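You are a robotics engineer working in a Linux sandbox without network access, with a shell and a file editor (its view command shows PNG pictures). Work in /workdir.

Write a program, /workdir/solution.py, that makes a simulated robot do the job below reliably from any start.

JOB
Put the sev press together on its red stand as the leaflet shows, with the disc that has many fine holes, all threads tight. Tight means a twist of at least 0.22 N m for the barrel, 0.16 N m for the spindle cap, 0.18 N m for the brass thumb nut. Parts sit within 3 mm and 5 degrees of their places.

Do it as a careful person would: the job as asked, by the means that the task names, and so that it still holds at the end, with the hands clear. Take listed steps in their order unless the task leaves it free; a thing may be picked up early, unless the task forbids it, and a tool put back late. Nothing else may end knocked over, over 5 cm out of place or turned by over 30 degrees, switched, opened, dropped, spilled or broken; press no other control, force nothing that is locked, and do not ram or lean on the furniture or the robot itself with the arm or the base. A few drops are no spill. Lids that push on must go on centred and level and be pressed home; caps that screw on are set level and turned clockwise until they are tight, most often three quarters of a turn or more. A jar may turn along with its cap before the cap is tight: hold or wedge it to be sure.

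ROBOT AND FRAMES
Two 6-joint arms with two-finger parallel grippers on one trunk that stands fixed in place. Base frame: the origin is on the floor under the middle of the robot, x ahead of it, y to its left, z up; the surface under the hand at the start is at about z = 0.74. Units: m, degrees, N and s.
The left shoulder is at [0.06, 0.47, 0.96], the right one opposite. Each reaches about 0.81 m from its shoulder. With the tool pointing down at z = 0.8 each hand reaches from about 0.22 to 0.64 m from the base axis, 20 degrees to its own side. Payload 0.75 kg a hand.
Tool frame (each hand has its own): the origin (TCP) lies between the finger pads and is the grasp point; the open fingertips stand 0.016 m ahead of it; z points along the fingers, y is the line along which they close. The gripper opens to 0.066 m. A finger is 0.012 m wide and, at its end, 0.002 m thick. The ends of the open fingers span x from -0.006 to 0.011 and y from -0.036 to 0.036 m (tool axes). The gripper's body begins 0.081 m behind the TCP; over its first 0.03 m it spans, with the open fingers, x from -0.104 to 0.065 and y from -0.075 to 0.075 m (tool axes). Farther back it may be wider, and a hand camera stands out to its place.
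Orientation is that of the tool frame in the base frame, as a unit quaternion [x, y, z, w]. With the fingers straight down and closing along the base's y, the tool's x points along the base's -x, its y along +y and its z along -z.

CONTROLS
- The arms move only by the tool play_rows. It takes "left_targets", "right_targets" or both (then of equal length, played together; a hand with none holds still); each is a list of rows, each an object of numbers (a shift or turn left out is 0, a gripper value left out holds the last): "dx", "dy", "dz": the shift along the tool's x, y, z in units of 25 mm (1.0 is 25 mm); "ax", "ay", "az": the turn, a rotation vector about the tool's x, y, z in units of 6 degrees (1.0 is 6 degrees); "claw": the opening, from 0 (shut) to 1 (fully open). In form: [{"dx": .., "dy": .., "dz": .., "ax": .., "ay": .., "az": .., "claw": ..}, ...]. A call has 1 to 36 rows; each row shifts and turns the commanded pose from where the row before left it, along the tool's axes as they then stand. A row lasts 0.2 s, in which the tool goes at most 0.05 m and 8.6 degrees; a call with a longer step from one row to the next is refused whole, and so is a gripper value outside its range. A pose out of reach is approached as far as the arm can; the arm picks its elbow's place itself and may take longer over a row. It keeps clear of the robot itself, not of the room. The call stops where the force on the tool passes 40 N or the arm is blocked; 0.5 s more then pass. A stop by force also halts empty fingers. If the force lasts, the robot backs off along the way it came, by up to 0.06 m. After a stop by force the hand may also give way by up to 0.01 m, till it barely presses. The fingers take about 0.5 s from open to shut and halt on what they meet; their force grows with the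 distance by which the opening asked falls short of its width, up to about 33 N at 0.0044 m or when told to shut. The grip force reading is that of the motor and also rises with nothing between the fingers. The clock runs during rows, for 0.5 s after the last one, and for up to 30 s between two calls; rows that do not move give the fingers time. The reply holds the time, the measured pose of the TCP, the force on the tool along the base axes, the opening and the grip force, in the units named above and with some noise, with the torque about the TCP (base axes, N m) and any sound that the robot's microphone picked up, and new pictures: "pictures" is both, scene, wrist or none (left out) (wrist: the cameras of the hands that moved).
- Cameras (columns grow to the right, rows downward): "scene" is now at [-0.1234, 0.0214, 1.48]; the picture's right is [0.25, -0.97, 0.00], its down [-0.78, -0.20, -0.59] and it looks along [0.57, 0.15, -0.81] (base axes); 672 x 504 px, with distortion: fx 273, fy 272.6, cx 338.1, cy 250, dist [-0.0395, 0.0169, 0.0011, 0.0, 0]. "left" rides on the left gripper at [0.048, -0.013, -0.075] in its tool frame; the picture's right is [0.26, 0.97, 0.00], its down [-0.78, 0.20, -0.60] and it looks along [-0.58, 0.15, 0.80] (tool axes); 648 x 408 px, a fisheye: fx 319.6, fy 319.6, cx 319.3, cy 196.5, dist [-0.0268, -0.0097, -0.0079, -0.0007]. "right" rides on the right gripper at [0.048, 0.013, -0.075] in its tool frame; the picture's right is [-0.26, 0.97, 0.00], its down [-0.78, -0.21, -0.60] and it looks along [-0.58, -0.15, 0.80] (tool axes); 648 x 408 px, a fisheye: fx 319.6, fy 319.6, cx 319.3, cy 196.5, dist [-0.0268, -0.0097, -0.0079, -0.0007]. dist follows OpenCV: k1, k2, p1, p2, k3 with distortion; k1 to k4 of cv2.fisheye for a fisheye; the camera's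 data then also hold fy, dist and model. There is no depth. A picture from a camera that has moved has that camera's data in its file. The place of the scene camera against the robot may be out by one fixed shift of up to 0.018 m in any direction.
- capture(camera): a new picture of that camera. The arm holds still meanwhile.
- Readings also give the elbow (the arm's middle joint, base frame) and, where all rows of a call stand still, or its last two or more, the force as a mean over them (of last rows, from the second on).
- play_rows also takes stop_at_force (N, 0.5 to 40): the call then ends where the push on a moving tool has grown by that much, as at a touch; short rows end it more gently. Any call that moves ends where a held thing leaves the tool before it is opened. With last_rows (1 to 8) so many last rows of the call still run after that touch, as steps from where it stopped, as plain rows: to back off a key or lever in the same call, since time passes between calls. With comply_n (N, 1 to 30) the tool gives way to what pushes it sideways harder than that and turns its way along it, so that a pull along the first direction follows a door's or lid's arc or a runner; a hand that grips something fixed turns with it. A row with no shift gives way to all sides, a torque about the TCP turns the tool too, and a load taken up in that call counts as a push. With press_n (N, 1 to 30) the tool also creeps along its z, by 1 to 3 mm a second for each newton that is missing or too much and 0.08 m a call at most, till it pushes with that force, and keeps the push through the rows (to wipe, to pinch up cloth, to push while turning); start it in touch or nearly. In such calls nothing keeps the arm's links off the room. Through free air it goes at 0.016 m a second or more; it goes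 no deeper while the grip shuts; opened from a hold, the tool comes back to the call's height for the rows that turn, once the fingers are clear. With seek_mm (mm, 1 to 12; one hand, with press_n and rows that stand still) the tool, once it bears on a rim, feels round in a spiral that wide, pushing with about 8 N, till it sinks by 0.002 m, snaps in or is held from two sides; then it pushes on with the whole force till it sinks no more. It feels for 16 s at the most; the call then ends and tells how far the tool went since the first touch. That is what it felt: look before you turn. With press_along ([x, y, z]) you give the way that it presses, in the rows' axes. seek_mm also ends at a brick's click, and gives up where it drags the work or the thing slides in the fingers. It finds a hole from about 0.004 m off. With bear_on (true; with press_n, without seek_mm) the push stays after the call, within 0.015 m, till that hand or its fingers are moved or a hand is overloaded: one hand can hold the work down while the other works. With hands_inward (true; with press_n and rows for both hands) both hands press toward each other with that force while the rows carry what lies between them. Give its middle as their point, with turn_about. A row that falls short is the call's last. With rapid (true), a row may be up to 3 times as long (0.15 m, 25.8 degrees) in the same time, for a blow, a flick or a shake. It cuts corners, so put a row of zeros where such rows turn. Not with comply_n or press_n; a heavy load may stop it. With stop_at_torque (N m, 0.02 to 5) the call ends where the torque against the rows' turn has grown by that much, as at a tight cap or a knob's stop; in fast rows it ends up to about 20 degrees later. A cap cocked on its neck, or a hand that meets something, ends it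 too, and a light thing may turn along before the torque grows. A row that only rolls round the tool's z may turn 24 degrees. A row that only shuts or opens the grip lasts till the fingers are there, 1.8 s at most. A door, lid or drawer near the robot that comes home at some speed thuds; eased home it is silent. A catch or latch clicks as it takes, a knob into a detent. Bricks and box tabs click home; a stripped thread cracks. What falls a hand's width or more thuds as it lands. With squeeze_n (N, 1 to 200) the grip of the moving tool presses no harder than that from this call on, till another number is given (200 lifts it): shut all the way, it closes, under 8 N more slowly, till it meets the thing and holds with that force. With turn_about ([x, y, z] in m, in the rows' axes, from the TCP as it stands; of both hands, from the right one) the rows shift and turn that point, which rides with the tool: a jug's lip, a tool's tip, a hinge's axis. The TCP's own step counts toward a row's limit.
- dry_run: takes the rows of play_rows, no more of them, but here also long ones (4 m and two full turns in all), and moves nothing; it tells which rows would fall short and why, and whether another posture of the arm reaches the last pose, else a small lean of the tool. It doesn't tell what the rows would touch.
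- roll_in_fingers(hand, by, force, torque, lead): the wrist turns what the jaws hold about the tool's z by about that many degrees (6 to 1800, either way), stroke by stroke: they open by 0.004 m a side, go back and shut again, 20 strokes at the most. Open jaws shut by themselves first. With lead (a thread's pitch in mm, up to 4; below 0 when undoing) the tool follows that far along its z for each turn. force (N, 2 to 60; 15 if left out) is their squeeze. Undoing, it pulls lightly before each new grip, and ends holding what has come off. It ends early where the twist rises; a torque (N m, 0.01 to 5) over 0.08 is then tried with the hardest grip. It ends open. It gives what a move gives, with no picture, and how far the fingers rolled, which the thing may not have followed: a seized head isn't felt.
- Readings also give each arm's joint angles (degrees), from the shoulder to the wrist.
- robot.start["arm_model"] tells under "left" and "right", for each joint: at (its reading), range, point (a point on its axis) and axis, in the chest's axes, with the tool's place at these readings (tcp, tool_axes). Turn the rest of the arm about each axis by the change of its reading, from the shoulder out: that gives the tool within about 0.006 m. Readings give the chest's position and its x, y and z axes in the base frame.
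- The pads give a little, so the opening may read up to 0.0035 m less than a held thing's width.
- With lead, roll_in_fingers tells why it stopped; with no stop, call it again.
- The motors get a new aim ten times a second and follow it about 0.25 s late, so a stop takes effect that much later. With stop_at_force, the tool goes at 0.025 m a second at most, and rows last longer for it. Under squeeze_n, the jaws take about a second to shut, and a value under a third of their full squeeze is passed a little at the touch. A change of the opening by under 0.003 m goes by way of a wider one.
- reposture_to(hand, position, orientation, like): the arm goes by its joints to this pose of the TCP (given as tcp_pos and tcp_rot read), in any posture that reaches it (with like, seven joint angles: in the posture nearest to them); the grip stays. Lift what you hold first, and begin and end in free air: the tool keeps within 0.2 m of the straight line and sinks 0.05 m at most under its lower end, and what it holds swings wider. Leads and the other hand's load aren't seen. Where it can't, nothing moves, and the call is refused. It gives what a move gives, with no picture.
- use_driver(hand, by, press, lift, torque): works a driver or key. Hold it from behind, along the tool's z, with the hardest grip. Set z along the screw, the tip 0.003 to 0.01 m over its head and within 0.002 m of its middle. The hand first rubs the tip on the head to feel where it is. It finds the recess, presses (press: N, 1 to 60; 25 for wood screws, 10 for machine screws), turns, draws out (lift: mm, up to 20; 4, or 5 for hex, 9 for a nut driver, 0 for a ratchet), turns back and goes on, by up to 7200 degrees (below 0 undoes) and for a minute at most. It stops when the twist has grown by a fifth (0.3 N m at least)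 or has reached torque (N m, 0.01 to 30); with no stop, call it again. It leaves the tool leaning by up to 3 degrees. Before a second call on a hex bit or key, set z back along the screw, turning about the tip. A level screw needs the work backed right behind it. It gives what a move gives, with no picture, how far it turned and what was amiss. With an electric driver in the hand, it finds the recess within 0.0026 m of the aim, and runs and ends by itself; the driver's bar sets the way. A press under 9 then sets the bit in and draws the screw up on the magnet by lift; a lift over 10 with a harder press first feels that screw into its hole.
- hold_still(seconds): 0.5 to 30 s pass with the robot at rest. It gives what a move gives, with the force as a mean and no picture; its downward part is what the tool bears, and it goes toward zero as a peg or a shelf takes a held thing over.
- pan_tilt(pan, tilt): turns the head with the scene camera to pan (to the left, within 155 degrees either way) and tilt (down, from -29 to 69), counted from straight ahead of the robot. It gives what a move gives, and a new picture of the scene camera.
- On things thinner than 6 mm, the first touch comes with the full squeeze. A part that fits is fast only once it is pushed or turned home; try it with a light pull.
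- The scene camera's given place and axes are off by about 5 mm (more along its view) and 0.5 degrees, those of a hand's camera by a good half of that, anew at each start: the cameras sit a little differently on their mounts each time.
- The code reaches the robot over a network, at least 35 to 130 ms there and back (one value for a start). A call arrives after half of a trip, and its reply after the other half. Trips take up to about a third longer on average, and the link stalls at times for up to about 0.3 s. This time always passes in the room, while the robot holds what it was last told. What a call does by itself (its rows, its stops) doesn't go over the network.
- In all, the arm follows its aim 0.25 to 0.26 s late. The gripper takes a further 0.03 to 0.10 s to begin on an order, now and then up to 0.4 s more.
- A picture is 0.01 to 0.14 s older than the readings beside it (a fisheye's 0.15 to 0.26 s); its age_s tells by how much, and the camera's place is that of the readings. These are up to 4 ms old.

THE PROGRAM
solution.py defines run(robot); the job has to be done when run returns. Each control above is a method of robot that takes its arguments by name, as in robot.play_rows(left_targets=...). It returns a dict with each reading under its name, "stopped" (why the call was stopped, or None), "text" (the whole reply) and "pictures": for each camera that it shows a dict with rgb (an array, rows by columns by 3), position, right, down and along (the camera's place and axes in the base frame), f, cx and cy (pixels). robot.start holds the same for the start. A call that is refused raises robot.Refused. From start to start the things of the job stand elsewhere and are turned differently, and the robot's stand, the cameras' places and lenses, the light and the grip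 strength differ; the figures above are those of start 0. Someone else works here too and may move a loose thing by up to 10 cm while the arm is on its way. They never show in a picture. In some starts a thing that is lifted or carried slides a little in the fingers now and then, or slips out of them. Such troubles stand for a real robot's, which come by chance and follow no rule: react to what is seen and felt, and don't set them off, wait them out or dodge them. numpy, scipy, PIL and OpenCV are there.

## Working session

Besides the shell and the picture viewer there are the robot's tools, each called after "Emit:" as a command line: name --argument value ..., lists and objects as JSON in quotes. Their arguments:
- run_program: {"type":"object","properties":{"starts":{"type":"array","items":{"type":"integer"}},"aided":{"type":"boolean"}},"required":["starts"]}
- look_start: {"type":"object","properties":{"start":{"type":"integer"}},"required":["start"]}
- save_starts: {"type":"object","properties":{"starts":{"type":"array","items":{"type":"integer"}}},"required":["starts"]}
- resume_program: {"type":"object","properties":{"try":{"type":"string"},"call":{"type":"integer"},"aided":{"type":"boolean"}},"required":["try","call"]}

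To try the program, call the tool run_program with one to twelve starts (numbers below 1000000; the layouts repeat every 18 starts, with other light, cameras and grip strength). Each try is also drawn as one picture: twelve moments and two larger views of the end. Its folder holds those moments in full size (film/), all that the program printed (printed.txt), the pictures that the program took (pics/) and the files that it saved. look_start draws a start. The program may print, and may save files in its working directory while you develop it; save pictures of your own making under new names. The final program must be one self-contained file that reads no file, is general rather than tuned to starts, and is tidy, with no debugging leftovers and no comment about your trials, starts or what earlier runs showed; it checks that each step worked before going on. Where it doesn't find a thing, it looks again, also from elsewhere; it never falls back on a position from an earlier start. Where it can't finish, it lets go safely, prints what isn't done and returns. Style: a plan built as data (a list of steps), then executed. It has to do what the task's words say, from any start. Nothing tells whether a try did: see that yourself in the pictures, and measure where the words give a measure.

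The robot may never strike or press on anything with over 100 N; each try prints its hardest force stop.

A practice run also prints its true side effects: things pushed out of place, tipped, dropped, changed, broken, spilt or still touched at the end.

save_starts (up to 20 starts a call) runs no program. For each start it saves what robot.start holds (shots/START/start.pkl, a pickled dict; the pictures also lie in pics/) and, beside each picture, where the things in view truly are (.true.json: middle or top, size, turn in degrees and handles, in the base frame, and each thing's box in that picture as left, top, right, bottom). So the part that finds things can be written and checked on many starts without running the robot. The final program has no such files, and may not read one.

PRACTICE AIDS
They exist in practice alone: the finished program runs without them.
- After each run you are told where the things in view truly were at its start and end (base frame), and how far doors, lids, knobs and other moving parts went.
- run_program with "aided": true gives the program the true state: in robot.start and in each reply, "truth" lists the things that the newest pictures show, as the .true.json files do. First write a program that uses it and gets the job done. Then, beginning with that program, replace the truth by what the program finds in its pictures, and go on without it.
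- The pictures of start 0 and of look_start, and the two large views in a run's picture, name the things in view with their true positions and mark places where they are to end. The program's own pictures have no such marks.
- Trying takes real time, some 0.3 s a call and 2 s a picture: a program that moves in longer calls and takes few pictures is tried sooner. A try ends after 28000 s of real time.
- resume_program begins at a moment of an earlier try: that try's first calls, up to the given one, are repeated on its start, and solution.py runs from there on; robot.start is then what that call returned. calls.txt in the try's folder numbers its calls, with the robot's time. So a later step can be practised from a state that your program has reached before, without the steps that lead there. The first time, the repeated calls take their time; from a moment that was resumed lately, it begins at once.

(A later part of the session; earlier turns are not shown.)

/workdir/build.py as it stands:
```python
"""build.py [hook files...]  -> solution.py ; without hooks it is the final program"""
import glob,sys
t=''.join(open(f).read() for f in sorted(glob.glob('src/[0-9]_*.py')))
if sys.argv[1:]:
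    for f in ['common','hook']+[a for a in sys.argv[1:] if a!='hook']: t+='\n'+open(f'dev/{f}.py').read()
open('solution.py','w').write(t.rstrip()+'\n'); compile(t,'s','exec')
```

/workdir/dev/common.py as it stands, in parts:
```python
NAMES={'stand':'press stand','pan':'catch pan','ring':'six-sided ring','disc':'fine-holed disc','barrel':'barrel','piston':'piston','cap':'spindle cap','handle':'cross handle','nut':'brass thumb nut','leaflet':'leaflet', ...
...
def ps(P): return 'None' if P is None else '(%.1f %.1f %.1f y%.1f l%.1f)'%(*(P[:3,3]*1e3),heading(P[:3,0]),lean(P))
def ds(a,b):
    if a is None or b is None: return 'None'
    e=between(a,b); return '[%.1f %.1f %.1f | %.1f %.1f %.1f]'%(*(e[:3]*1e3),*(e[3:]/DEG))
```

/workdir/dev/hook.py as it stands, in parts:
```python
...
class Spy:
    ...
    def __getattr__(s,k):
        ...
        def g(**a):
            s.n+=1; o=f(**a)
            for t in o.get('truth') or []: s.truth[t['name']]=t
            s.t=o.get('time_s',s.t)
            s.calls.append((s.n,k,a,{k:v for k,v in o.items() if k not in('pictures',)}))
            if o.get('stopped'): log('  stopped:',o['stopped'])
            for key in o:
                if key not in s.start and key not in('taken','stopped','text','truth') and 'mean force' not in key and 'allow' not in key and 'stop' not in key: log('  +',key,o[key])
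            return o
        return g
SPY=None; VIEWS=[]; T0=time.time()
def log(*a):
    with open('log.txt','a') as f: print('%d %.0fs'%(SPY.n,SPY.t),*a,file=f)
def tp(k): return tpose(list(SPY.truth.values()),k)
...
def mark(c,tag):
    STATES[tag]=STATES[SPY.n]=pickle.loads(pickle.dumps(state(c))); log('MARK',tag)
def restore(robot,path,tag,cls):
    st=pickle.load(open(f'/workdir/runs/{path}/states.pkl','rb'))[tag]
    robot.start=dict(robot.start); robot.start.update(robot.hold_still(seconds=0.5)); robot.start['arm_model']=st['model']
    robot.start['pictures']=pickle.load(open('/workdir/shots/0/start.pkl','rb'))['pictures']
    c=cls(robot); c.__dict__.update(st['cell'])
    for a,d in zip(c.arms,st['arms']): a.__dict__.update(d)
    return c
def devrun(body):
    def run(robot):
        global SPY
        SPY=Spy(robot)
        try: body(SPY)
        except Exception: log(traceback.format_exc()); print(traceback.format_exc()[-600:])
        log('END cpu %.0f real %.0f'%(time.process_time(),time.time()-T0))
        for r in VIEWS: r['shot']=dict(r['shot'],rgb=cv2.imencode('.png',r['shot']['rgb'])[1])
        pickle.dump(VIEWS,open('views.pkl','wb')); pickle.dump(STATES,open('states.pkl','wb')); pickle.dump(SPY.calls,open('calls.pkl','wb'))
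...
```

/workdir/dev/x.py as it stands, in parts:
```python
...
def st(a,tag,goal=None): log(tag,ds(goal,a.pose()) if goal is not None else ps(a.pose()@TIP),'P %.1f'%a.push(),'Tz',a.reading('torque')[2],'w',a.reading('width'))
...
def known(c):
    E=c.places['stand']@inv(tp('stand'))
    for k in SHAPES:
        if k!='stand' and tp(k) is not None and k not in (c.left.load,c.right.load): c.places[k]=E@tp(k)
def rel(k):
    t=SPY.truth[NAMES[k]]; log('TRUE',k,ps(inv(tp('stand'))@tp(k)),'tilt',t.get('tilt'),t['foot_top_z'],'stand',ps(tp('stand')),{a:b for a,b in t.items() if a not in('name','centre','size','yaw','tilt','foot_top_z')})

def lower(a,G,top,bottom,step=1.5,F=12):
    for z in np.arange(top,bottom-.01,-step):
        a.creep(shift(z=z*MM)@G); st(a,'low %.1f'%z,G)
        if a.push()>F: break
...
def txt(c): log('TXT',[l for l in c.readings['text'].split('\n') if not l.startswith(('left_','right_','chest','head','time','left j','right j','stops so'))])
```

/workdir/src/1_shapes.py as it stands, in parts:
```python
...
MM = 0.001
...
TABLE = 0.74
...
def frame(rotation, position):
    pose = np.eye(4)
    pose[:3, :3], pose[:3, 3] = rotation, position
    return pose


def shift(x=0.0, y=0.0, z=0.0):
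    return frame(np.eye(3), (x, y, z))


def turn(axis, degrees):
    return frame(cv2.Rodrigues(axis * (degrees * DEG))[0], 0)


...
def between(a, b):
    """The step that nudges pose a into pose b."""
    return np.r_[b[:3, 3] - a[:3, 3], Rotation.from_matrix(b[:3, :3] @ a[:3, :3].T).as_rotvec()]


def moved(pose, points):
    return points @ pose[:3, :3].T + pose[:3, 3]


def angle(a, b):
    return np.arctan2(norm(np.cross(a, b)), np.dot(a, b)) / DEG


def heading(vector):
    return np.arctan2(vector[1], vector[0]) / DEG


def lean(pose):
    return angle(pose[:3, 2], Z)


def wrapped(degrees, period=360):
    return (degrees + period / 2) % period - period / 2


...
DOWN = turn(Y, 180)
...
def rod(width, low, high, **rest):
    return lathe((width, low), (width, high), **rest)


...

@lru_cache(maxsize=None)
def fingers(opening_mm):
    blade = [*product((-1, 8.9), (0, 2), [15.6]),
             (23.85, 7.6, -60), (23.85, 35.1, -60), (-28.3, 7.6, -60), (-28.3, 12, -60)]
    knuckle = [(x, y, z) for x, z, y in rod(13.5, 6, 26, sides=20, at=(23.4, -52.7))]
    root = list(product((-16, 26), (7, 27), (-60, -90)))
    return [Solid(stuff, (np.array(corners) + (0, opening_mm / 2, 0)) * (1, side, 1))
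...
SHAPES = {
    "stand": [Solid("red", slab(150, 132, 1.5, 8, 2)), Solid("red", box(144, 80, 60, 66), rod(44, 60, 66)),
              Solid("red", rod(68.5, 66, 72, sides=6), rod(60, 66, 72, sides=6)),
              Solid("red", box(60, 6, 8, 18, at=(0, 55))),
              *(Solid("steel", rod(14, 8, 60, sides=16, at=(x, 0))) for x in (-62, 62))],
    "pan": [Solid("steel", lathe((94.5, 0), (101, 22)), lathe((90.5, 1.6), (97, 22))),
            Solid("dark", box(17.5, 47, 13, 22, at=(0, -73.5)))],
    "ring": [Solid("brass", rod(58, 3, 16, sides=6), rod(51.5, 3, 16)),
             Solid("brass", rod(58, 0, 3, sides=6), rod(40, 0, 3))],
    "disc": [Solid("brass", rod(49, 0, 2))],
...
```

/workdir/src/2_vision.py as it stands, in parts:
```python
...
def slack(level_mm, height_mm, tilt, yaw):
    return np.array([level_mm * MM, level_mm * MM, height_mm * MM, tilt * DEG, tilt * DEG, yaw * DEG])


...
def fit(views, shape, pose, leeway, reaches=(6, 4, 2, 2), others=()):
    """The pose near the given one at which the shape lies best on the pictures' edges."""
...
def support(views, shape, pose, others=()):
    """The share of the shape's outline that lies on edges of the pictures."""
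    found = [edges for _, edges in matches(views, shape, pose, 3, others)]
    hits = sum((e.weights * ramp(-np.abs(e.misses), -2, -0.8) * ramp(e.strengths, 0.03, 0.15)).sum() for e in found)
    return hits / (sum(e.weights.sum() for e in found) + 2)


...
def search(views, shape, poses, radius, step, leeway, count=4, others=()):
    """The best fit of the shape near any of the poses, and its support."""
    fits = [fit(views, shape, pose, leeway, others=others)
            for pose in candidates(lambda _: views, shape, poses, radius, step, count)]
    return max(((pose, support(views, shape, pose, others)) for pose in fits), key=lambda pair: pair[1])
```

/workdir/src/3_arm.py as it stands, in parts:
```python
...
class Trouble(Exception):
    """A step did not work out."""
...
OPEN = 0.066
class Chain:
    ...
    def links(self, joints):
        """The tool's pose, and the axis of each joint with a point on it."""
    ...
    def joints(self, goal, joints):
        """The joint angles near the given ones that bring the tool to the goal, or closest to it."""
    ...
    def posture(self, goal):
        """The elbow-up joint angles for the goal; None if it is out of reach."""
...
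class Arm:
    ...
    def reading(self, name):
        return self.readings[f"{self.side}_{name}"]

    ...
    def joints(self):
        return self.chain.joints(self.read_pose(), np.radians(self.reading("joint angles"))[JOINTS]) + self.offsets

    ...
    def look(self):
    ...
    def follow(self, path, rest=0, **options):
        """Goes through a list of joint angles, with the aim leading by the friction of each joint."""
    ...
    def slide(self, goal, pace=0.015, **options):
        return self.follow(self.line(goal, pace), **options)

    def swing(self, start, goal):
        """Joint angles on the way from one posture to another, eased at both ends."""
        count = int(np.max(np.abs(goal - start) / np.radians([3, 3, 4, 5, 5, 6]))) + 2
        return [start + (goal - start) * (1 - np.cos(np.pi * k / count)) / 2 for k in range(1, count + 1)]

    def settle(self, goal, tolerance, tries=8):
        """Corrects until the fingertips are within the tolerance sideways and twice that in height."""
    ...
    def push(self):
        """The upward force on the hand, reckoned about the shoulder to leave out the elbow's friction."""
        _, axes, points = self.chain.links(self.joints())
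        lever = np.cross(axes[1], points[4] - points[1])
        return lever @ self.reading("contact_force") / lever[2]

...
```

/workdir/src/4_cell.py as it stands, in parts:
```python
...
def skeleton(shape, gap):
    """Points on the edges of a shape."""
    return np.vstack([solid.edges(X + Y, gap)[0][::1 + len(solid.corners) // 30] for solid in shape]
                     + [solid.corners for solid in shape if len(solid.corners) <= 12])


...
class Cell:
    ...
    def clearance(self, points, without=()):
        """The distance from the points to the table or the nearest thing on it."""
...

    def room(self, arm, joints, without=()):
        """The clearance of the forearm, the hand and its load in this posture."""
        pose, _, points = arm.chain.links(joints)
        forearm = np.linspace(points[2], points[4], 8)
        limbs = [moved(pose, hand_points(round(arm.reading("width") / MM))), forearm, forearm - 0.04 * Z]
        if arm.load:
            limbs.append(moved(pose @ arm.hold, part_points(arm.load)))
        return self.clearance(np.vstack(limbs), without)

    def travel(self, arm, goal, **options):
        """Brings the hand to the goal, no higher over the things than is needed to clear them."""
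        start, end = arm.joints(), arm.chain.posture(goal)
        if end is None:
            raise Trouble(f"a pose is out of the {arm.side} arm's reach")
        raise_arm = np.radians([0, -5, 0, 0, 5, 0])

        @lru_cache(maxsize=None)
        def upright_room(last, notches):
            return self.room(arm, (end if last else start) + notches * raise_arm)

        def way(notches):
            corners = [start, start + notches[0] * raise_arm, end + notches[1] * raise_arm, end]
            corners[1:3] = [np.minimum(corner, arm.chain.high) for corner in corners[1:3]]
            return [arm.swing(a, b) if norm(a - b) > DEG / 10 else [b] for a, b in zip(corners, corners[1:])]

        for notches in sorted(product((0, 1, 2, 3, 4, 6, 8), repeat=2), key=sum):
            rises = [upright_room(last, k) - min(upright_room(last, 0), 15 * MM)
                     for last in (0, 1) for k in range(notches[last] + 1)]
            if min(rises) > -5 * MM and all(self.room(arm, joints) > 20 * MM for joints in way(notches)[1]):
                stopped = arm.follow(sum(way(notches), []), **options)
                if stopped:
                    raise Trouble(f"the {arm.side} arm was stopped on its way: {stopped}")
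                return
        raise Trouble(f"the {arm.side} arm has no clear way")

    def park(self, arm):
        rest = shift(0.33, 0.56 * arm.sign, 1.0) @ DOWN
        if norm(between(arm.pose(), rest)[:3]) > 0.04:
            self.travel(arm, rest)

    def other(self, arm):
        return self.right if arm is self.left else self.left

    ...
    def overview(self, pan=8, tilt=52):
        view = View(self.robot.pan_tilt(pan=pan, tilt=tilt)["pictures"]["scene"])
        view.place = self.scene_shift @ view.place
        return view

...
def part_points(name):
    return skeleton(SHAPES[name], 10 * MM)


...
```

```bash
cd /workdir; python3 - <<'E'
s=open('src/4_cell.py').read()
a=s.index('    def room('); b=s.index('    def travel(')
s=s[:a]+'''    def room(self, arm, joints, opening=None, without=()):
        """The clearance of the forearm and the hand: as it is with its load, or empty at a given opening."""
        pose, _, points = arm.chain.links(joints)
        forearm = np.linspace(points[2], points[4], 8)
        limbs = [moved(pose, hand_points(round((opening or arm.reading("width")) / MM))), forearm, forearm - 0.04 * Z]
        if arm.load and not opening:
            limbs.append(moved(pose @ arm.hold, part_points(arm.load)))
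        return self.clearance(np.vstack(limbs), without)

'''+s[b:]
s=s.replace('''@lru_cache(maxsize=None)
def hand_points(opening_mm):
    body = product(np.linspace(-104, 65, 7), np.linspace(-75, 75, 7), (-81, -125))
    camera = product((35, 80), (-35, 0, 35), (-65, -110))
    return np.vstack([skeleton(fingers(opening_mm)[::3], 8 * MM), np.array([*body, *camera]) * MM])
''','''PALM_POINTS = MM * np.array([*product(np.linspace(-104, 65, 7), np.linspace(-75, 75, 7), (-81, -125)),
                             *product((35, 55, 75), (-30, -15, 0, 15, 30), (-65, -100))])


@lru_cache(maxsize=None)
def hand_points(opening_mm):
    return np.vstack([skeleton(fingers(opening_mm)[::3], 8 * MM), PALM_POINTS])
''')
open('src/4_cell.py','w').write(s)
s=open('src/1_shapes.py').read()
s=s.replace('''rod(58, 3, 16, sides=6), rod(51.5, 3, 16)''','''rod(58, 4, 16, sides=6), rod(51.5, 4, 16)''').replace('rod(58, 0, 3, sides=6), rod(40, 0, 3)','rod(58, 0, 4, sides=6), rod(40, 0, 4)')
open('src/1_shapes.py','w').write(s)
E
cat > src/6_handling.py <<'E'

# ---------------------------------------------------------------- picking up and setting down

@dataclass(frozen=True)
class Part:
    """How a part is handled. Lengths in mm, angles in degrees."""
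    pinch: tuple          # where the fingers take it
    width: float          # how wide it is there
    seat: float           # height of its foot over the stand's foot in the finished press
    closings: tuple = ()  # turns at which the fingers can take it; none if it is round
    alike: int = 0        # turn after which it fits its seat again; 0 if it is round


PARTS = {
    "pan": Part((0, -66, 16), 17.5, 8, (90, 270), 360),
    "ring": Part((0, 0, 12), 58, 66, tuple(range(0, 360, 60)), 60),
    "disc": Part((0, 0, 2), 49, 70),
    "barrel": Part((0, 0, 66), 50, 72),
    "piston": Part((0, 0, 26), 14, 72),
    "cap": Part((0, 0, 9), 58, 148),
    "handle": Part((0, 0, 7.5), 19, 214.4, (0, 180), 90),
    "nut": Part((0, 0, 10), 26, 225),
}
PINCH = shift(0.004, 0, 0.0126)


def upright(position, yaw=0.0):
    return shift(*position) @ turn(Z, yaw)


@dataclass(frozen=True)
class Grip:
    """A way to take a part: the heading of the hand and its tilt about the line along which it shuts."""
    arm: Arm
    name: str
    yaw: float
    tilt: float

    def tool(self, pose):
        part = PARTS[self.name]
        level = turn(Z, self.yaw)
        if part.closings:
            level = min((pose @ turn(Z, yaw) for yaw in part.closings), key=lambda way: angle(way[:3, 1], level[:3, 1]))
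        return frame(level[:3, :3], moved(pose, np.array(part.pinch) * MM)) @ turn(Y, self.tilt) @ DOWN @ inv(PINCH)

    def opening(self):
        return min(OPEN, (PARTS[self.name].width + 14) * MM)

    def hover(self, pose):
        return self.tool(pose) @ shift(z=-0.105 if self.name == "cap" else -0.07)


def stretch(arm, tool):
    """0 while the arm is at ease, 1 at the end of its reach."""
    share = norm(moved(tool, arm.chain.wrist) - arm.chain.shoulder) / arm.chain.length
    return max(0, (share - 0.86) / (0.978 - 0.86)) ** 2


class Handler(Cell):
    """Picks parts up and sets them down."""

    def effort(self, arm, tool, opening, without):
        """How awkward it is to have the hand at this pose and to draw it back from there."""
        postures = [arm.chain.posture(tool @ shift(z=-back)) for back in (0, 0.04)] if stretch(arm, tool) < 1 else [None]
        if any(joints is None for joints in postures):
            return np.inf
        if min(self.room(arm, joints, opening, without) for joints in postures) < 0:
            return np.inf
        cramped = max(0, 1 - self.room(arm, postures[0], opening + 8 * MM, without) / (4 * MM))
        return stretch(arm, tool) + cramped + 0.4 * (postures[0][5] / np.pi) ** 2 + (lean(tool @ DOWN) / 45) ** 2

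    def grips(self, arm, name, tilts):
        """The possible grips of the part where it lies, the easiest first."""
        pose, found = self.places[name], []
        yaws = [heading((pose @ turn(Z, yaw))[:3, 1]) - 90 for yaw in PARTS[name].closings] or range(0, 360, 15)
        for grip in (Grip(arm, name, yaw, tilt) for yaw in yaws for tilt in tilts):
            tool = grip.tool(pose)
            palm = moved(inv(pose) @ tool, PALM_POINTS)
            if stretch(arm, grip.hover(pose)) < 1 and min(solid.distance(palm).min() for solid in SHAPES[name]) > 10 * MM:
                found.append((self.effort(arm, tool, grip.opening(), [name]), grip))
        return sorted((pair for pair in found if pair[0] < np.inf), key=lambda pair: pair[0])

    def pick(self, grip):
        arm, name = grip.arm, grip.name
        self.park(self.other(arm))
        arm.grip(OPEN)
        self.travel(arm, grip.hover(self.places[name]), rest=2)
        self.confirm(name, [arm.look()], 25 * MM)
        arm.slide(grip.tool(self.places[name]) @ shift(z=-0.035), rest=2)
        self.confirm(name, [arm.look()], 8 * MM)
        tool = grip.tool(self.places[name])
        arm.grip(grip.opening())
        if not self.advance(arm, tool, -tool[:3, 2], (18, 9, 4, 1)):
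            self.withdraw(arm)
            raise Trouble(f"the fingers met something before they were round the {name}")
        arm.settle(tool, 0.8 * MM, 4)
        arm.grip(0)
        if abs(arm.reading("width") - PARTS[name].width * MM) > 4 * MM:
            arm.grip(grip.opening())
            self.withdraw(arm)
            raise Trouble(f"the fingers missed the {name}")
        arm.load, arm.hold = name, inv(arm.pose()) @ self.places.pop(name)
        arm.slide(shift(z=0.03) @ arm.pose(), rest=2)
        self.check_load(arm)

    def advance(self, arm, tool, back, distances, force=12):
        """Nears the pose from the side that back points to, by way of the distances (mm); False at a touch."""
        for distance in distances:
            goal = shift(*(back * distance * MM)) @ tool
            stopped = (arm.slide if norm(between(arm.pose(), goal)[:3]) > 8 * MM else arm.creep)(goal)
            if stopped or arm.push() > force:
                return False
        return True

    def withdraw(self, arm, distance=0.06):
        arm.slide(arm.pose() @ shift(z=-distance), rest=2)

    def check_load(self, arm):
        """Sees whether the part is still in the fingers, and how it sits there."""
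        view, shape = arm.look(), SHAPES[arm.load]
        tool = view.place @ inv(arm.mount)
        pose = fit([view], shape, tool @ arm.hold, slack(3, 3, 5, 5), (12, 8, 5, 3, 2))
        arm.hold = inv(tool) @ pose
        if abs(arm.reading("width") - PARTS[arm.load].width * MM) > 5 * MM:
            name, arm.load = arm.load, None
            self.places[name] = upright((*pose[:2, 3], TABLE))
            raise Trouble(f"the {name} slipped out of the fingers")
        return view

    def release(self, arm, gap=14 * MM):
        self.places[arm.load], arm.load = arm.pose() @ arm.hold, None
        arm.grip(arm.reading("width") + gap)

    def floor(self, point):
        """The height of the table or tray under the point."""
        trays = [moved(inv(pose), np.r_[point[:2], TABLE]) for name, pose in self.places.items() if "tray" in name]
        return TABLE + 4 * MM * any(abs(x) < 0.125 and abs(y) < 0.115 for x, y, _ in trays)

    def free_spots(self, name):
        """Level places among the things on the table where the part has room to lie."""
        feet = np.vstack([moved(pose, part_points(other))[:, :2] for other, pose in self.places.items()])
        bounds = ConvexHull(feet).equations
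        for x, y in product(np.arange(0.24, 0.56, 0.015), np.arange(-0.15, 0.6, 0.015)):
            spot = np.array([x, y, self.floor((x, y))])
            if (bounds @ (x, y, 1)).max() < -10 * MM and self.clearance(spot[None] + 0.025 * Z, [name]) > 0.024:
                yield spot

    def best_move(self, name):
        """The grip and the resting pose that bring the part best within the left arm's reach."""
        pose, offers = self.places[name], []
        spots = sorted(((stretch(self.left, shift(*spot) @ shift(z=0.03) @ DOWN), spot) for spot in self.free_spots(name)),
                       key=lambda pair: pair[0])
        for arm in self.arms:
            easiest = {}
            for effort, grip in self.grips(arm, name, range(-40, 41, 10)):
                easiest.setdefault(grip.tilt, (effort, grip))
            for effort, grip in easiest.values():
                hold = inv(grip.tool(pose)) @ pose
                for far, spot in spots:
                    for side in (-60, -30, 0, 30, 60, 90):
                        yaw = heading(spot - arm.chain.shoulder) + side + (180 if grip.tilt > 0 else 0)
                        goal = upright(spot, heading(pose[:3, 0]) + yaw - grip.yaw)
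                        offers.append((effort + 2 * far ** 0.5 + stretch(arm, goal @ inv(hold)), grip, goal, goal @ inv(hold)))
        for _, grip, goal, tool in sorted(offers, key=lambda offer: offer[0]):
            if stretch(grip.arm, shift(z=0.04) @ tool) < 0.9:
                outline = moved(goal, part_points(name))
                wider = np.vstack([outline + (x, y, 4 * MM) for x, y in product((-0.008, 0.008), repeat=2)])
                if self.clearance(wider, [name]) > 3 * MM and self.effort(grip.arm, tool, grip.opening(), [name]) < np.inf:
                    return grip, goal
        raise Trouble(f"no hand can move the {name}")

    def move_nearer(self, name):
        grip, goal = self.best_move(name)
        arm = grip.arm
        self.pick(grip)
        self.travel(arm, shift(z=0.04) @ goal @ inv(arm.hold), rest=2)
        self.check_load(arm)
        self.advance(arm, self.over(arm, goal), Z, (12, 5, 2, 0, -1.5, -3), force=8)
        self.release(arm)
        self.withdraw(arm, 0.1 if name == "cap" else 0.06)

    def over(self, arm, goal):
        """The pose of the hand that brings its load to the goal; a round load isn't turned for it."""
        if not PARTS[arm.load].alike:
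            goal = goal @ turn(Z, heading(arm.pose()[:3, 1]) - heading((goal @ inv(arm.hold))[:3, 1]))
        return goal @ inv(arm.hold)

E
cat > dev/e3.py <<'E'
def _confirm(c,name,views,radius):
    p,sh=search(views,SHAPES[name],[c.places[name]],radius,2*MM,slack(5,1,.5 if name!='handle' else 5,5)); log(name,'seen %.2f'%sh,'moved',ds(c.places[name],p))
    c.places[name]=p
Handler.confirm=_confirm
_cl=Handler.check_load
def _check(c,a):
    h=a.hold; v=_cl(c,a); P=v.place@inv(a.mount)@a.hold
    log('inhand',a.load,'moved',ds(h,a.hold),'sup %.2f'%support([v],SHAPES[a.load],P),ps(inv(c.places['stand'])@P),'true',ps(inv(tp('stand'))@tp(a.load)),SPY.truth[NAMES[a.load]].get('tilt'),'w',a.reading('width')); return v
Handler.check_load=_check
def get(c,name,tilts=(0,)):
    for i in range(3):
        g=c.grips(c.left,name,tilts)
        if g: break
        t=time.process_time(); c.move_nearer(name); log('moved',ps(c.places[name]),round(time.process_time()-t))
    log(name,g[0][0],g[0][1].yaw,g[0][1].tilt); c.pick(g[0][1])
def goto(c,name,entry,yaw=-37,W=None):
    a=c.left; p=PARTS[name]; W=c.places['stand']@shift(z=p.seat*MM) if W is None else W
    W=min((W@turn(Z,y) for y in range(0,360,p.alike or 5)),key=lambda w:abs(wrapped(heading((w@inv(a.hold))[:3,1])-90-yaw)))
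    c.travel(a,shift(z=(entry+25)*MM)@W@inv(a.hold),rest=2); c.check_load(a); G=c.over(a,W)
    c.advance(a,G,Z,(entry+12,entry+6,entry+3)); a.settle(shift(z=(entry+2)*MM)@G,.5*MM); st(a,'settled',G); return G
def done(c,name,gap=.014,d=.06):
    c.release(c.left,gap); c.withdraw(c.left,d); c.left.grip(OPEN); c.left.look(); rel(name); c.places[name]=c.places['stand']@inv(tp('stand'))@tp(name); mark(c,name)
def spin(c,name,G,tq):
    a=c.left; ax=(G@a.hold)[:3,3]; about=lambda d:shift(*ax)@turn(Z,d)@shift(*-ax)
    for stroke in range(5):
        for i in range(1,9):
            z=a.pose()[2,3]-G[2,3]+np.clip((a.push()-9)/4,-1,1)*MM
            s=a.slide(shift(z=z)@about(-30*i)@G,stop_at_torque=tq); t=SPY.truth[NAMES[name]]
            log('turn',i,ds(about(-30*i)@G,a.pose()),'P %.1f'%a.push(),a.reading('torque')[2],'| true',t['yaw'],t['foot_top_z'][0],t['tilt'],'stand',SPY.truth['press stand']['yaw'],SPY.truth['press stand']['tilt'])
            if s: break
        if s: txt(c); break
        a.grip(a.reading('width')+.012); a.follow(a.swing(a.joints(),a.chain.posture(shift(z=z+.001)@G))); a.settle(shift(z=z)@G,.7*MM); a.grip(0)
@devrun
def run(robot):
    c=restore(robot,'006_start5','cal',Handler); c.overview(); known(c); a=c.left; S=c.places['stand']
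    get(c,'pan'); W=S@shift(z=.008); goal=lambda y,z: W@shift(0,y*MM,z*MM)@inv(a.hold)
    c.travel(a,goal(-115,50),rest=2); c.check_load(a)
    for y,z in ((-110,15),(-50,14),(-5,10)): a.slide(goal(y,z))
    c.check_load(a); c.advance(a,goal(0,0),Z,(5,2,0,-1.5)); done(c,'pan')
    get(c,'ring'); G=goto(c,'ring',6); c.advance(a,G,Z,(6,4,2,0,-1.5,-3)); done(c,'ring')
    get(c,'disc'); G=goto(c,'disc',15); done(c,'disc',.006)
    get(c,'barrel'); G=goto(c,'barrel',10,80); lower(a,G,10,-4); rel('barrel'); spin(c,'barrel',G,.3); done(c,'barrel')
    get(c,'piston',(0,-10,-20)); G=goto(c,'piston',88); lower(a,G,88,80,2); lower(a,G,75,50,5); done(c,'piston',.004,.08)
    get(c,'cap'); G=goto(c,'cap',12,80); lower(a,G,12,-4); rel('cap'); spin(c,'cap',G,.25); done(c,'cap',d=.11)
    get(c,'handle',(0,)); G=goto(c,'handle',18,W=c.places['cap']@shift(z=.0664)); lower(a,G,18,-4,2); done(c,'handle')
    get(c,'nut'); G=goto(c,'nut',10,80,W=c.places['cap']@shift(z=.077)); lower(a,G,10,-4); rel('nut'); spin(c,'nut',G,.25); done(c,'nut')
    c.park(a)
E
python3 - <<'E'
s=open('/workdir/dev/hook.py').read()
s=s.replace("s.n+=1; o=f(**a)","s.n+=1; t0=time.time(); o=f(**a); REAL[k]=REAL.get(k,0)+np.array([1,time.time()-t0])").replace("SPY=None;","SPY=None; REAL={};").replace("time.time()-T0))","time.time()-T0),{k:v.round().tolist() for k,v in REAL.items()})")
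open('/workdir/dev/hook.py','w').write(s)
E
python3 build.py x e3
```

```text
(no output)
```

Emit:
resume_program --try "006_start5" --call 58 --aided true

```text
start 5: the program ran to its end; ended at 588 s after 288 calls; force stops 0; side effects: none; picture: runs/009_start5/film.png
truly, at the start (base frame, m): press stand middle [0.427, 0.194, 0.776], turned -90.0 degrees; catch pan middle [0.463, 0.565, 0.755], turned 164.0 degrees; six-sided ring middle [0.389, 0.05, 0.752], turned -90.0 degrees; fine-holed disc middle [0.318, 0.475, 0.759], turned -93.0 degrees; piston middle [0.394, -0.03, 0.76], turned -90.0 degrees; cross handle middle [0.363, -0.101, 0.751], turned -166.0 degrees; barrel middle [0.569, -0.069, 0.784], turned 15.0 degrees; spindle cap middle [0.432, -0.198, 0.784], turned -151.0 degrees; brass thumb nut middle [0.319, 0.192, 0.749], turned -48.0 degrees; grey tray middle [0.389, -0.025, 0.748], turned -90.0 degrees; slit disc middle [0.314, 0.397, 0.759], turned -93.0 degrees; green tray middle [0.39, 0.472, 0.749], turned -93.0 degrees; leaflet middle [0.671, 0.194, 0.873], turned -91.0 degrees; star disc middle [0.321, 0.553, 0.759], turned -93.0 degrees
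truly, at the end (base frame, m): press stand middle [0.427, 0.194, 0.776], turned -90.0 degrees; catch pan middle [0.404, 0.192, 0.759], turned -91.0 degrees; six-sided ring middle [0.427, 0.194, 0.814], turned -92.0 degrees; cross handle middle [0.362, -0.101, 0.751], turned -166.0 degrees; barrel middle [0.427, 0.194, 0.856], turned 125.0 degrees; spindle cap middle [0.364, 0.043, 0.788], turned -46.0 degrees; brass thumb nut middle [0.319, 0.192, 0.749], turned -48.0 degrees; grey tray middle [0.388, -0.025, 0.748], turned -90.0 degrees; folded yellow t-shirt middle [0.433, -0.509, 0.77], turned -89.0 degrees; folded yellow t-shirt middle [0.437, -0.505, 0.75], turned -91.0 degrees; leaflet middle [0.671, 0.194, 0.873], turned -91.0 degrees; slit disc middle [0.314, 0.397, 0.759], turned -93.0 degrees; blue basket middle [0.664, -0.538, 0.757], turned 0.0 degrees; green tray middle [0.39, 0.472, 0.749], turned -93.0 degrees
Traceback (most recent call last):
  File "solution.py", line 1098, in run
    try: body(SPY)
         ~~~~^^^^^
  File "solution.py", line 1189, in run
    get(c,'cap'); G=goto(c,'cap',12,80); lower(a,G,12,-4); rel('cap'); spin(c,'cap',G,.25); done(c,'cap',d=.11)
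    ~~~^^^^^^^^^
  File "solution.py", line 1160, in get
    log(name,g[0][0],g[0][1].yaw,g[0][1].tilt); c.pick(g[0][1])
                                                ~~~~~~^^^^^^^^^
  File "solution.py", line 933, in pick
    raise Trouble(f"the fingers missed the {name}")
<run_path>.Trouble: the fingers missed the cap
```

```bash
cd /workdir; cat $(ls -d runs/* | tail -1)/log.txt
```

```text
2 156s pan 0.34287380780654914 74.25790373461717 0
5 162s pan seen 0.75 moved [1.8 -1.9 0.2 | -0.2 0.2 -0.1]
7 164s pan seen 0.76 moved [-0.5 0.0 0.7 | -0.3 0.3 -0.2]
15 171s inhand pan moved [-0.0 -0.2 0.3 | -2.1 0.1 -0.8] sup 0.82 (-346.1 29.5 31.8 y-105.6 l3.2) true (-347.4 27.5 30.0 y-106.0 l0.0) 1 w 0.0173
18 184s inhand pan moved [0.5 0.1 -0.8 | 1.3 0.3 0.3] sup 0.80 (-4.8 -112.1 54.4 y-0.3 l2.9) true (-1.6 -113.5 50.0 y-1.0 l0.0) 4 w 0.0173
22 189s inhand pan moved [-0.2 0.4 0.6 | -6.1 -0.3 -0.1] sup 0.57 (-0.8 -5.2 15.9 y0.0 l6.1) true (0.0 -6.5 13.0 y0.0 l0.0) 2 w 0.0173
30 197s TRUE pan (2.4 0.5 8.0 y-1.0 l0.0) tilt 0 [0.748, 0.77] stand (427.0 194.0 740.0 y-90.0 l0.0) {}
30 197s MARK pan
30 197s ring 0.05343136800511323 -29.74209674142979 0
34 207s ring seen 0.88 moved [-0.8 1.1 -0.0 | 0.2 -0.2 0.3]
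36 209s ring seen 0.78 moved [-0.1 0.1 -0.1 | 0.2 -0.1 -0.4]
44 217s inhand ring moved [-1.1 0.8 0.2 | 0.2 -1.7 -0.0] sup 0.76 (140.9 -39.5 29.7 y-0.0 l1.4) true (142.0 -39.0 30.0 y0.0 l0.0) 0 w 0.0578
46 221s inhand ring moved [0.1 0.1 -0.1 | 0.5 0.7 1.0] sup 0.75 (-1.4 -2.6 94.9 y-0.9 l1.7) true (-1.0 -2.0 93.0 y0.0 l0.0) 2 w 0.0578
51 225s settled [-0.4 0.1 8.2 | 0.4 0.1 -0.1] P 1.1 Tz 0.04 w 0.0578
61 234s TRUE ring (1.0 0.0 66.0 y1.0 l0.0) tilt 0 [0.806, 0.822] stand (427.0 194.0 740.0 y-90.0 l0.0) {}
61 234s MARK ring
61 234s disc 1.4714999547849968e-05 0 0
64 240s disc seen 0.97 moved [-0.0 0.3 1.3 | 0.1 -0.0 -0.1]
66 241s disc seen 0.97 moved [0.1 0.3 0.4 | 0.0 0.1 -0.8]
75 250s inhand disc moved [-0.5 -0.4 0.1 | -0.7 0.1 -0.4] sup 0.97 (-281.2 -110.8 47.7 y-3.3 l1.4) true (-281.0 -112.0 46.0 y-3.0 l0.0) 1 w 0.0479
77 255s inhand disc moved [0.4 0.1 -0.8 | 1.5 1.0 0.3] sup 0.83 (-0.4 -0.3 111.6 y-40.3 l1.3) true (0.0 0.0 109.0 y-39.0 l0.0) 1 w 0.0479
84 261s settled [-0.0 -0.1 17.0 | 0.1 -0.1 0.0] P -7.2 Tz 0.07 w 0.0479
88 265s TRUE disc (1.0 1.0 70.0 y-39.0 l0.0) tilt 0 [0.81, 0.812] stand (427.0 194.0 740.0 y-90.0 l0.0) {}
88 265s MARK disc
92 278s barrel seen 0.74 moved [-0.0 0.2 -0.3 | 0.1 0.1 0.1]
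94 279s barrel seen 0.73 moved [0.0 -0.2 0.4 | 0.1 -0.2 -0.3]
102 287s inhand barrel moved [-1.4 -0.2 0.1 | 0.2 -0.9 -0.0] sup 0.65 (265.2 140.5 21.2 y104.8 l0.3) true (265.0 141.0 20.0 y105.0 l0.0) 1 w 0.0493
104 291s inhand barrel moved [-0.1 -0.2 0.1 | -1.0 0.8 -0.9] sup 0.64 (152.7 -65.5 40.0 y90.7 l0.6) true (152.0 -66.0 39.0 y89.0 l0.0) 1 w 0.0493
112 300s moved (361.2 46.1 744.5 y1.0 l0.2) 1
112 300s barrel 0.009504552696486755 300 0
116 314s barrel seen 0.57 moved [-2.1 1.9 -0.6 | 0.1 -0.0 2.2]
118 316s barrel seen 0.58 moved [0.5 -0.0 -1.0 | 0.2 -0.1 -0.7]
127 325s inhand barrel moved [-2.1 -1.1 -0.2 | 1.0 -1.7 0.7] sup 0.51 (144.2 -67.8 25.8 y91.4 l0.6) true (145.0 -67.0 26.0 y89.0 l0.0) 1 w 0.0495
130 334s inhand barrel moved [-0.5 0.5 -0.1 | -0.5 -0.6 0.3] sup 0.60 (-1.0 -1.6 107.0 y-130.2 l0.6) true (-1.0 -1.0 106.0 y-133.0 l0.0) 1 w 0.0495
136 339s settled [-0.2 -0.1 11.1 | -0.3 0.1 -0.0] P -10.5 Tz 0.0 w 0.0495
137 340s low 10.0 [-0.4 -0.0 10.9 | -0.3 0.1 -0.2] P 1.9 Tz -0.02 w 0.0495
138 341s low 8.5 [-0.6 0.1 8.9 | -0.2 0.3 -0.2] P 4.2 Tz -0.04 w 0.0495
139 342s low 7.0 [-0.1 -0.3 6.8 | -0.1 0.2 -0.2] P 3.7 Tz -0.01 w 0.0495
140 342s low 5.5 [-0.2 -0.4 6.8 | -0.0 0.3 -0.0] P 5.2 Tz -0.13 w 0.0495
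141 343s low 4.0 [0.4 -1.0 6.6 | -0.2 -0.0 -0.0] P 9.5 Tz 0.0 w 0.0495
142 344s low 2.5 [0.2 -1.0 5.4 | -0.3 -0.1 -0.0] P 12.3 Tz 0.02 w 0.0489
142 344s TRUE barrel (0.0 0.0 78.0 y-134.0 l0.0) tilt 0 [0.818, 0.906] stand (427.0 194.0 740.0 y-90.0 l0.0) {}
143 346s turn 1 [-0.8 -0.7 5.4 | -0.3 -0.2 0.4] P 3.2 0.15 | true 106.0 0.818 0 stand -90.0 0
144 347s turn 2 [-0.6 -0.8 5.3 | -0.0 -0.0 -0.2] P 7.0 0.01 | true 75.0 0.818 0 stand -90.0 0
145 349s turn 3 [-0.9 -0.6 5.0 | 0.2 -0.0 0.1] P 7.1 0.13 | true 45.0 0.818 0 stand -90.0 0
146 351s turn 4 [-0.5 0.4 5.2 | -0.2 0.1 0.1] P 6.6 0.09 | true 15.0 0.818 0 stand -90.0 0
147 353s turn 5 [-0.5 0.4 4.7 | -0.3 -0.2 0.2] P -2.6 0.08 | true -15.0 0.818 0 stand -90.0 0
148 355s turn 6 [0.1 -0.1 4.7 | 0.2 -0.0 -0.3] P -1.2 0.1 | true -45.0 0.817 0 stand -90.0 0
149 356s turn 7 [0.7 0.1 4.2 | 0.1 0.1 0.2] P -2.1 0.15 | true -75.0 0.817 0 stand -90.0 0
150 358s turn 8 [0.7 -0.1 4.1 | -0.0 -0.2 0.1] P -2.5 0.08 | true -105.0 0.817 0 stand -90.0 0
160 379s turn 1 [0.2 0.1 2.6 | 0.2 -0.5 0.1] P 6.4 0.13 | true -135.0 0.817 0 stand -90.0 0
161 380s turn 2 [0.5 0.0 2.6 | -0.2 -0.1 0.1] P 4.6 0.05 | true -165.0 0.817 0 stand -90.0 0
162 382s turn 3 [0.4 -0.2 2.4 | -0.0 0.0 0.3] P 5.1 0.16 | true 166.0 0.817 0 stand -90.0 0
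163 384s turn 4 [0.2 -0.4 2.2 | 0.2 0.1 0.1] P 4.1 0.12 | true 135.0 0.816 0 stand -90.0 0
164 387s turn 5 [-0.5 -0.6 2.3 | -0.3 -0.4 0.1] P -6.1 0.11 | true 105.0 0.816 0 stand -90.0 0
165 389s turn 6 [-0.3 -1.1 1.8 | 0.1 -0.1 -0.6] P -6.0 0.04 | true 75.0 0.816 0 stand -90.0 0
166 391s turn 7 [-0.8 -0.5 1.7 | -0.2 -0.0 -0.2] P -3.0 0.08 | true 45.0 0.816 0 stand -90.0 0
167 392s turn 8 [-1.0 -0.5 1.5 | -0.2 0.2 0.4] P -4.2 0.12 | true 16.0 0.816 0 stand -90.0 0
173 409s turn 1 [0.1 0.2 -1.2 | 0.0 -0.0 0.9] P 6.1 0.05 | true -13.0 0.816 0 stand -90.0 0
174 411s turn 2 [0.7 -0.6 -1.4 | 0.3 0.0 0.1] P 6.6 0.12 | true -44.0 0.815 0 stand -90.0 0
175 413s turn 3 [0.6 0.0 -1.2 | 0.1 0.0 0.0] P 6.2 0.12 | true -74.0 0.815 0 stand -90.0 0
176 414s turn 4 [0.6 -0.6 -1.2 | 0.0 0.0 -0.3] P 6.1 0.1 | true -105.0 0.815 0 stand -90.0 0
177 416s turn 5 [0.2 -0.8 -1.5 | -0.2 -0.3 -0.1] P -3.8 0.06 | true -134.0 0.815 0 stand -90.0 0
178 418s turn 6 [-0.1 -1.1 -1.8 | -0.0 -0.2 0.2] P -5.8 0.14 | true -164.0 0.815 0 stand -90.0 0
179 420s turn 7 [-1.0 -0.6 -2.2 | -0.2 -0.1 -0.5] P -5.1 0.03 | true 165.0 0.815 0 stand -90.0 0
180 421s turn 8 [-0.8 -0.4 -2.1 | -0.2 0.5 0.1] P -3.2 0.03 | true 136.0 0.814 0 stand -90.0 0
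190 441s turn 1 [-0.6 -0.4 -2.2 | 0.0 -0.0 0.4] P 1.4 0.13 | true 109.0 0.814 0 stand -90.0 0
191 443s turn 2 [-0.1 -0.4 -2.1 | 0.2 0.0 -0.5] P 2.9 0.09 | true 78.0 0.814 0 stand -90.0 0
192 444s turn 3 [-0.0 -0.3 -2.2 | 0.1 0.0 0.2] P 4.7 0.12 | true 49.0 0.814 0 stand -90.0 0
193 446s turn 4 [0.5 -0.3 -2.2 | -0.1 -0.2 -0.1] P 5.4 0.04 | true 18.0 0.814 1 stand -90.0 0
194 448s turn 5 [0.3 -0.5 -2.5 | -0.2 -0.1 0.2] P -5.8 0.13 | true -11.0 0.814 1 stand -90.0 0
195 450s turn 6 [0.1 -0.3 -3.0 | -0.1 -0.2 0.0] P -5.6 0.15 | true -42.0 0.813 0 stand -90.0 0
196 452s turn 7 [0.3 -0.2 -3.0 | -0.1 -0.1 0.2] P -4.9 0.13 | true -71.0 0.813 0 stand -90.0 0
197 454s turn 8 [0.1 -0.3 -3.1 | -0.2 -0.0 0.1] P -4.4 0.03 | true -102.0 0.813 0 stand -90.0 0
207 474s turn 1 [-0.3 0.3 -3.9 | -0.2 -0.2 0.3] P 5.4 0.08 | true -131.0 0.813 1 stand -90.0 0
208 476s turn 2 [0.2 0.2 -4.0 | 0.1 -0.1 -0.1] P 5.1 0.07 | true -162.0 0.813 0 stand -90.0 0
209 478s turn 3 [0.8 0.2 -4.4 | -0.0 0.1 0.1] P 4.9 0.12 | true 168.0 0.813 1 stand -90.0 0
210 480s turn 4 [0.4 -0.7 -4.8 | 0.2 -0.4 -0.0] P 7.9 0.01 | true 138.0 0.812 0 stand -90.0 0
211 482s   stopped: stopped in row 5 (left hand): the torque grew by the amount asked; the commanded pose is now the measured one
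211 482s turn 5 [0.4 -0.7 -5.2 | -0.3 -0.2 2.9] P -0.8 -0.06 | true 124.0 0.812 0 stand -90.0 0
211 482s TXT ['stopped in row 5 (left hand): the torque grew by the amount asked; the commanded pose is now the measured one']
215 486s TRUE barrel (1.0 0.0 72.0 y-146.0 l0.0) tilt 0 [0.812, 0.9] stand (427.0 194.0 740.0 y-90.0 l0.0) {}
215 486s MARK barrel
215 486s piston 0.22256537061390363 300 -20
218 491s piston seen 0.70 moved [-0.6 0.7 -0.1 | -0.1 0.1 0.1]
220 492s piston seen 0.74 moved [0.2 -0.2 0.3 | -0.1 0.1 0.3]
232 504s inhand piston moved [0.1 -0.9 -1.0 | 1.0 -0.7 -0.7] sup 0.76 (222.0 -33.3 33.7 y0.4 l1.0) true (223.0 -33.0 33.0 y0.0 l0.0) 0 w 0.0126
234 509s inhand piston moved [0.2 0.1 -0.6 | -0.5 0.1 0.3] sup 0.83 (-2.6 0.0 186.0 y25.3 l0.5) true (-2.0 1.0 184.0 y25.0 l0.0) 1 w 0.0126
238 512s settled [-0.2 0.1 90.1 | 0.0 0.1 0.1] P 4.7 Tz -0.01 w 0.0126
239 513s low 88.0 [-0.2 -0.1 87.4 | 0.3 0.2 0.1] P 5.2 Tz 0.02 w 0.0126
240 514s low 86.0 [-0.0 -0.2 86.5 | 0.1 0.2 0.1] P 2.3 Tz 0.08 w 0.0126
241 515s low 84.0 [-0.0 -0.4 83.9 | -0.1 -0.3 -0.3] P 2.9 Tz 0.03 w 0.0126
242 516s low 82.0 [-0.2 -0.4 82.7 | -0.1 -0.3 -0.3] P 6.3 Tz 0.01 w 0.0126
243 516s low 80.0 [-0.3 -0.3 81.1 | 0.2 -0.2 0.2] P 5.7 Tz 0.01 w 0.0126
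244 517s low 75.0 [-0.4 -0.1 75.7 | -0.1 0.0 0.2] P 6.0 Tz 0.02 w 0.0126
245 518s low 70.0 [0.2 -0.5 69.4 | 0.1 -0.1 -0.2] P 6.1 Tz 0.08 w 0.0126
246 519s low 65.0 [0.5 -0.4 65.6 | 0.2 0.0 -0.1] P 7.5 Tz 0.04 w 0.0126
247 520s low 60.0 [0.2 -0.2 60.4 | 0.1 0.1 0.1] P 5.9 Tz -0.09 w 0.0126
248 521s low 55.0 [0.1 -0.4 54.4 | -0.1 -0.1 0.0] P 5.7 Tz 0.03 w 0.0126
249 522s low 50.0 [0.3 -0.4 50.6 | 0.2 0.0 0.1] P 5.9 Tz 0.07 w 0.0126
253 526s TRUE piston (0.0 -1.0 72.0 y26.0 l0.0) tilt 0 [0.812, 0.844] stand (427.0 194.0 740.0 y-90.0 l0.0) {}
253 526s MARK piston
257 540s cap seen 0.78 moved [-1.0 0.1 0.1 | -0.1 0.2 -0.1]
259 542s cap seen 0.70 moved [0.2 0.2 0.9 | -0.3 0.3 -1.0]
269 552s inhand cap moved [0.3 -0.3 -0.8 | 0.4 0.7 1.2] sup 0.56 (393.4 0.9 26.2 y-62.9 l1.9) true (393.0 2.0 25.0 y-61.0 l0.0) 1 w 0.0574
271 557s inhand cap moved [0.1 -0.3 0.3 | -0.6 -0.4 0.4] sup 0.43 (150.9 -66.2 38.9 y28.8 l0.7) true (150.0 -66.0 36.0 y35.0 l0.0) 1 w 0.0572
274 562s moved (359.3 43.0 757.4 y-60.7 l0.2) 2
274 562s cap 0.004624709807006295 300 0
278 576s cap seen 0.40 moved [2.3 2.3 -0.1 | -0.2 0.0 0.0]
280 579s cap seen 0.19 moved [-0.1 2.3 -0.3 | -0.0 -0.1 0.5]
288 588s Traceback (most recent call last):
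  File "solution.py", line 1098, in run
    try: body(SPY)
         ~~~~^^^^^
  File "solution.py", line 1189, in run
    get(c,'cap'); G=goto(c,'cap',12,80); lower(a,G,12,-4); rel('cap'); spin(c,'cap',G,.25); done(c,'cap',d=.11)
    ~~~^^^^^^^^^
  File "solution.py", line 1160, in get
    log(name,g[0][0],g[0][1].yaw,g[0][1].tilt); c.pick(g[0][1])
                                                ~~~~~~^^^^^^^^^
  File "solution.py", line 933, in pick
    raise Trouble(f"the fingers missed the {name}")
<run_path>.Trouble: the fingers missed the cap

288 588s END cpu 8 real 580 {'hold_still': [1.0, 1.0], 'pan_tilt': [1.0, 2.0], 'play_rows': [250.0, 518.0], 'capture': [36.0, 50.0]}
```

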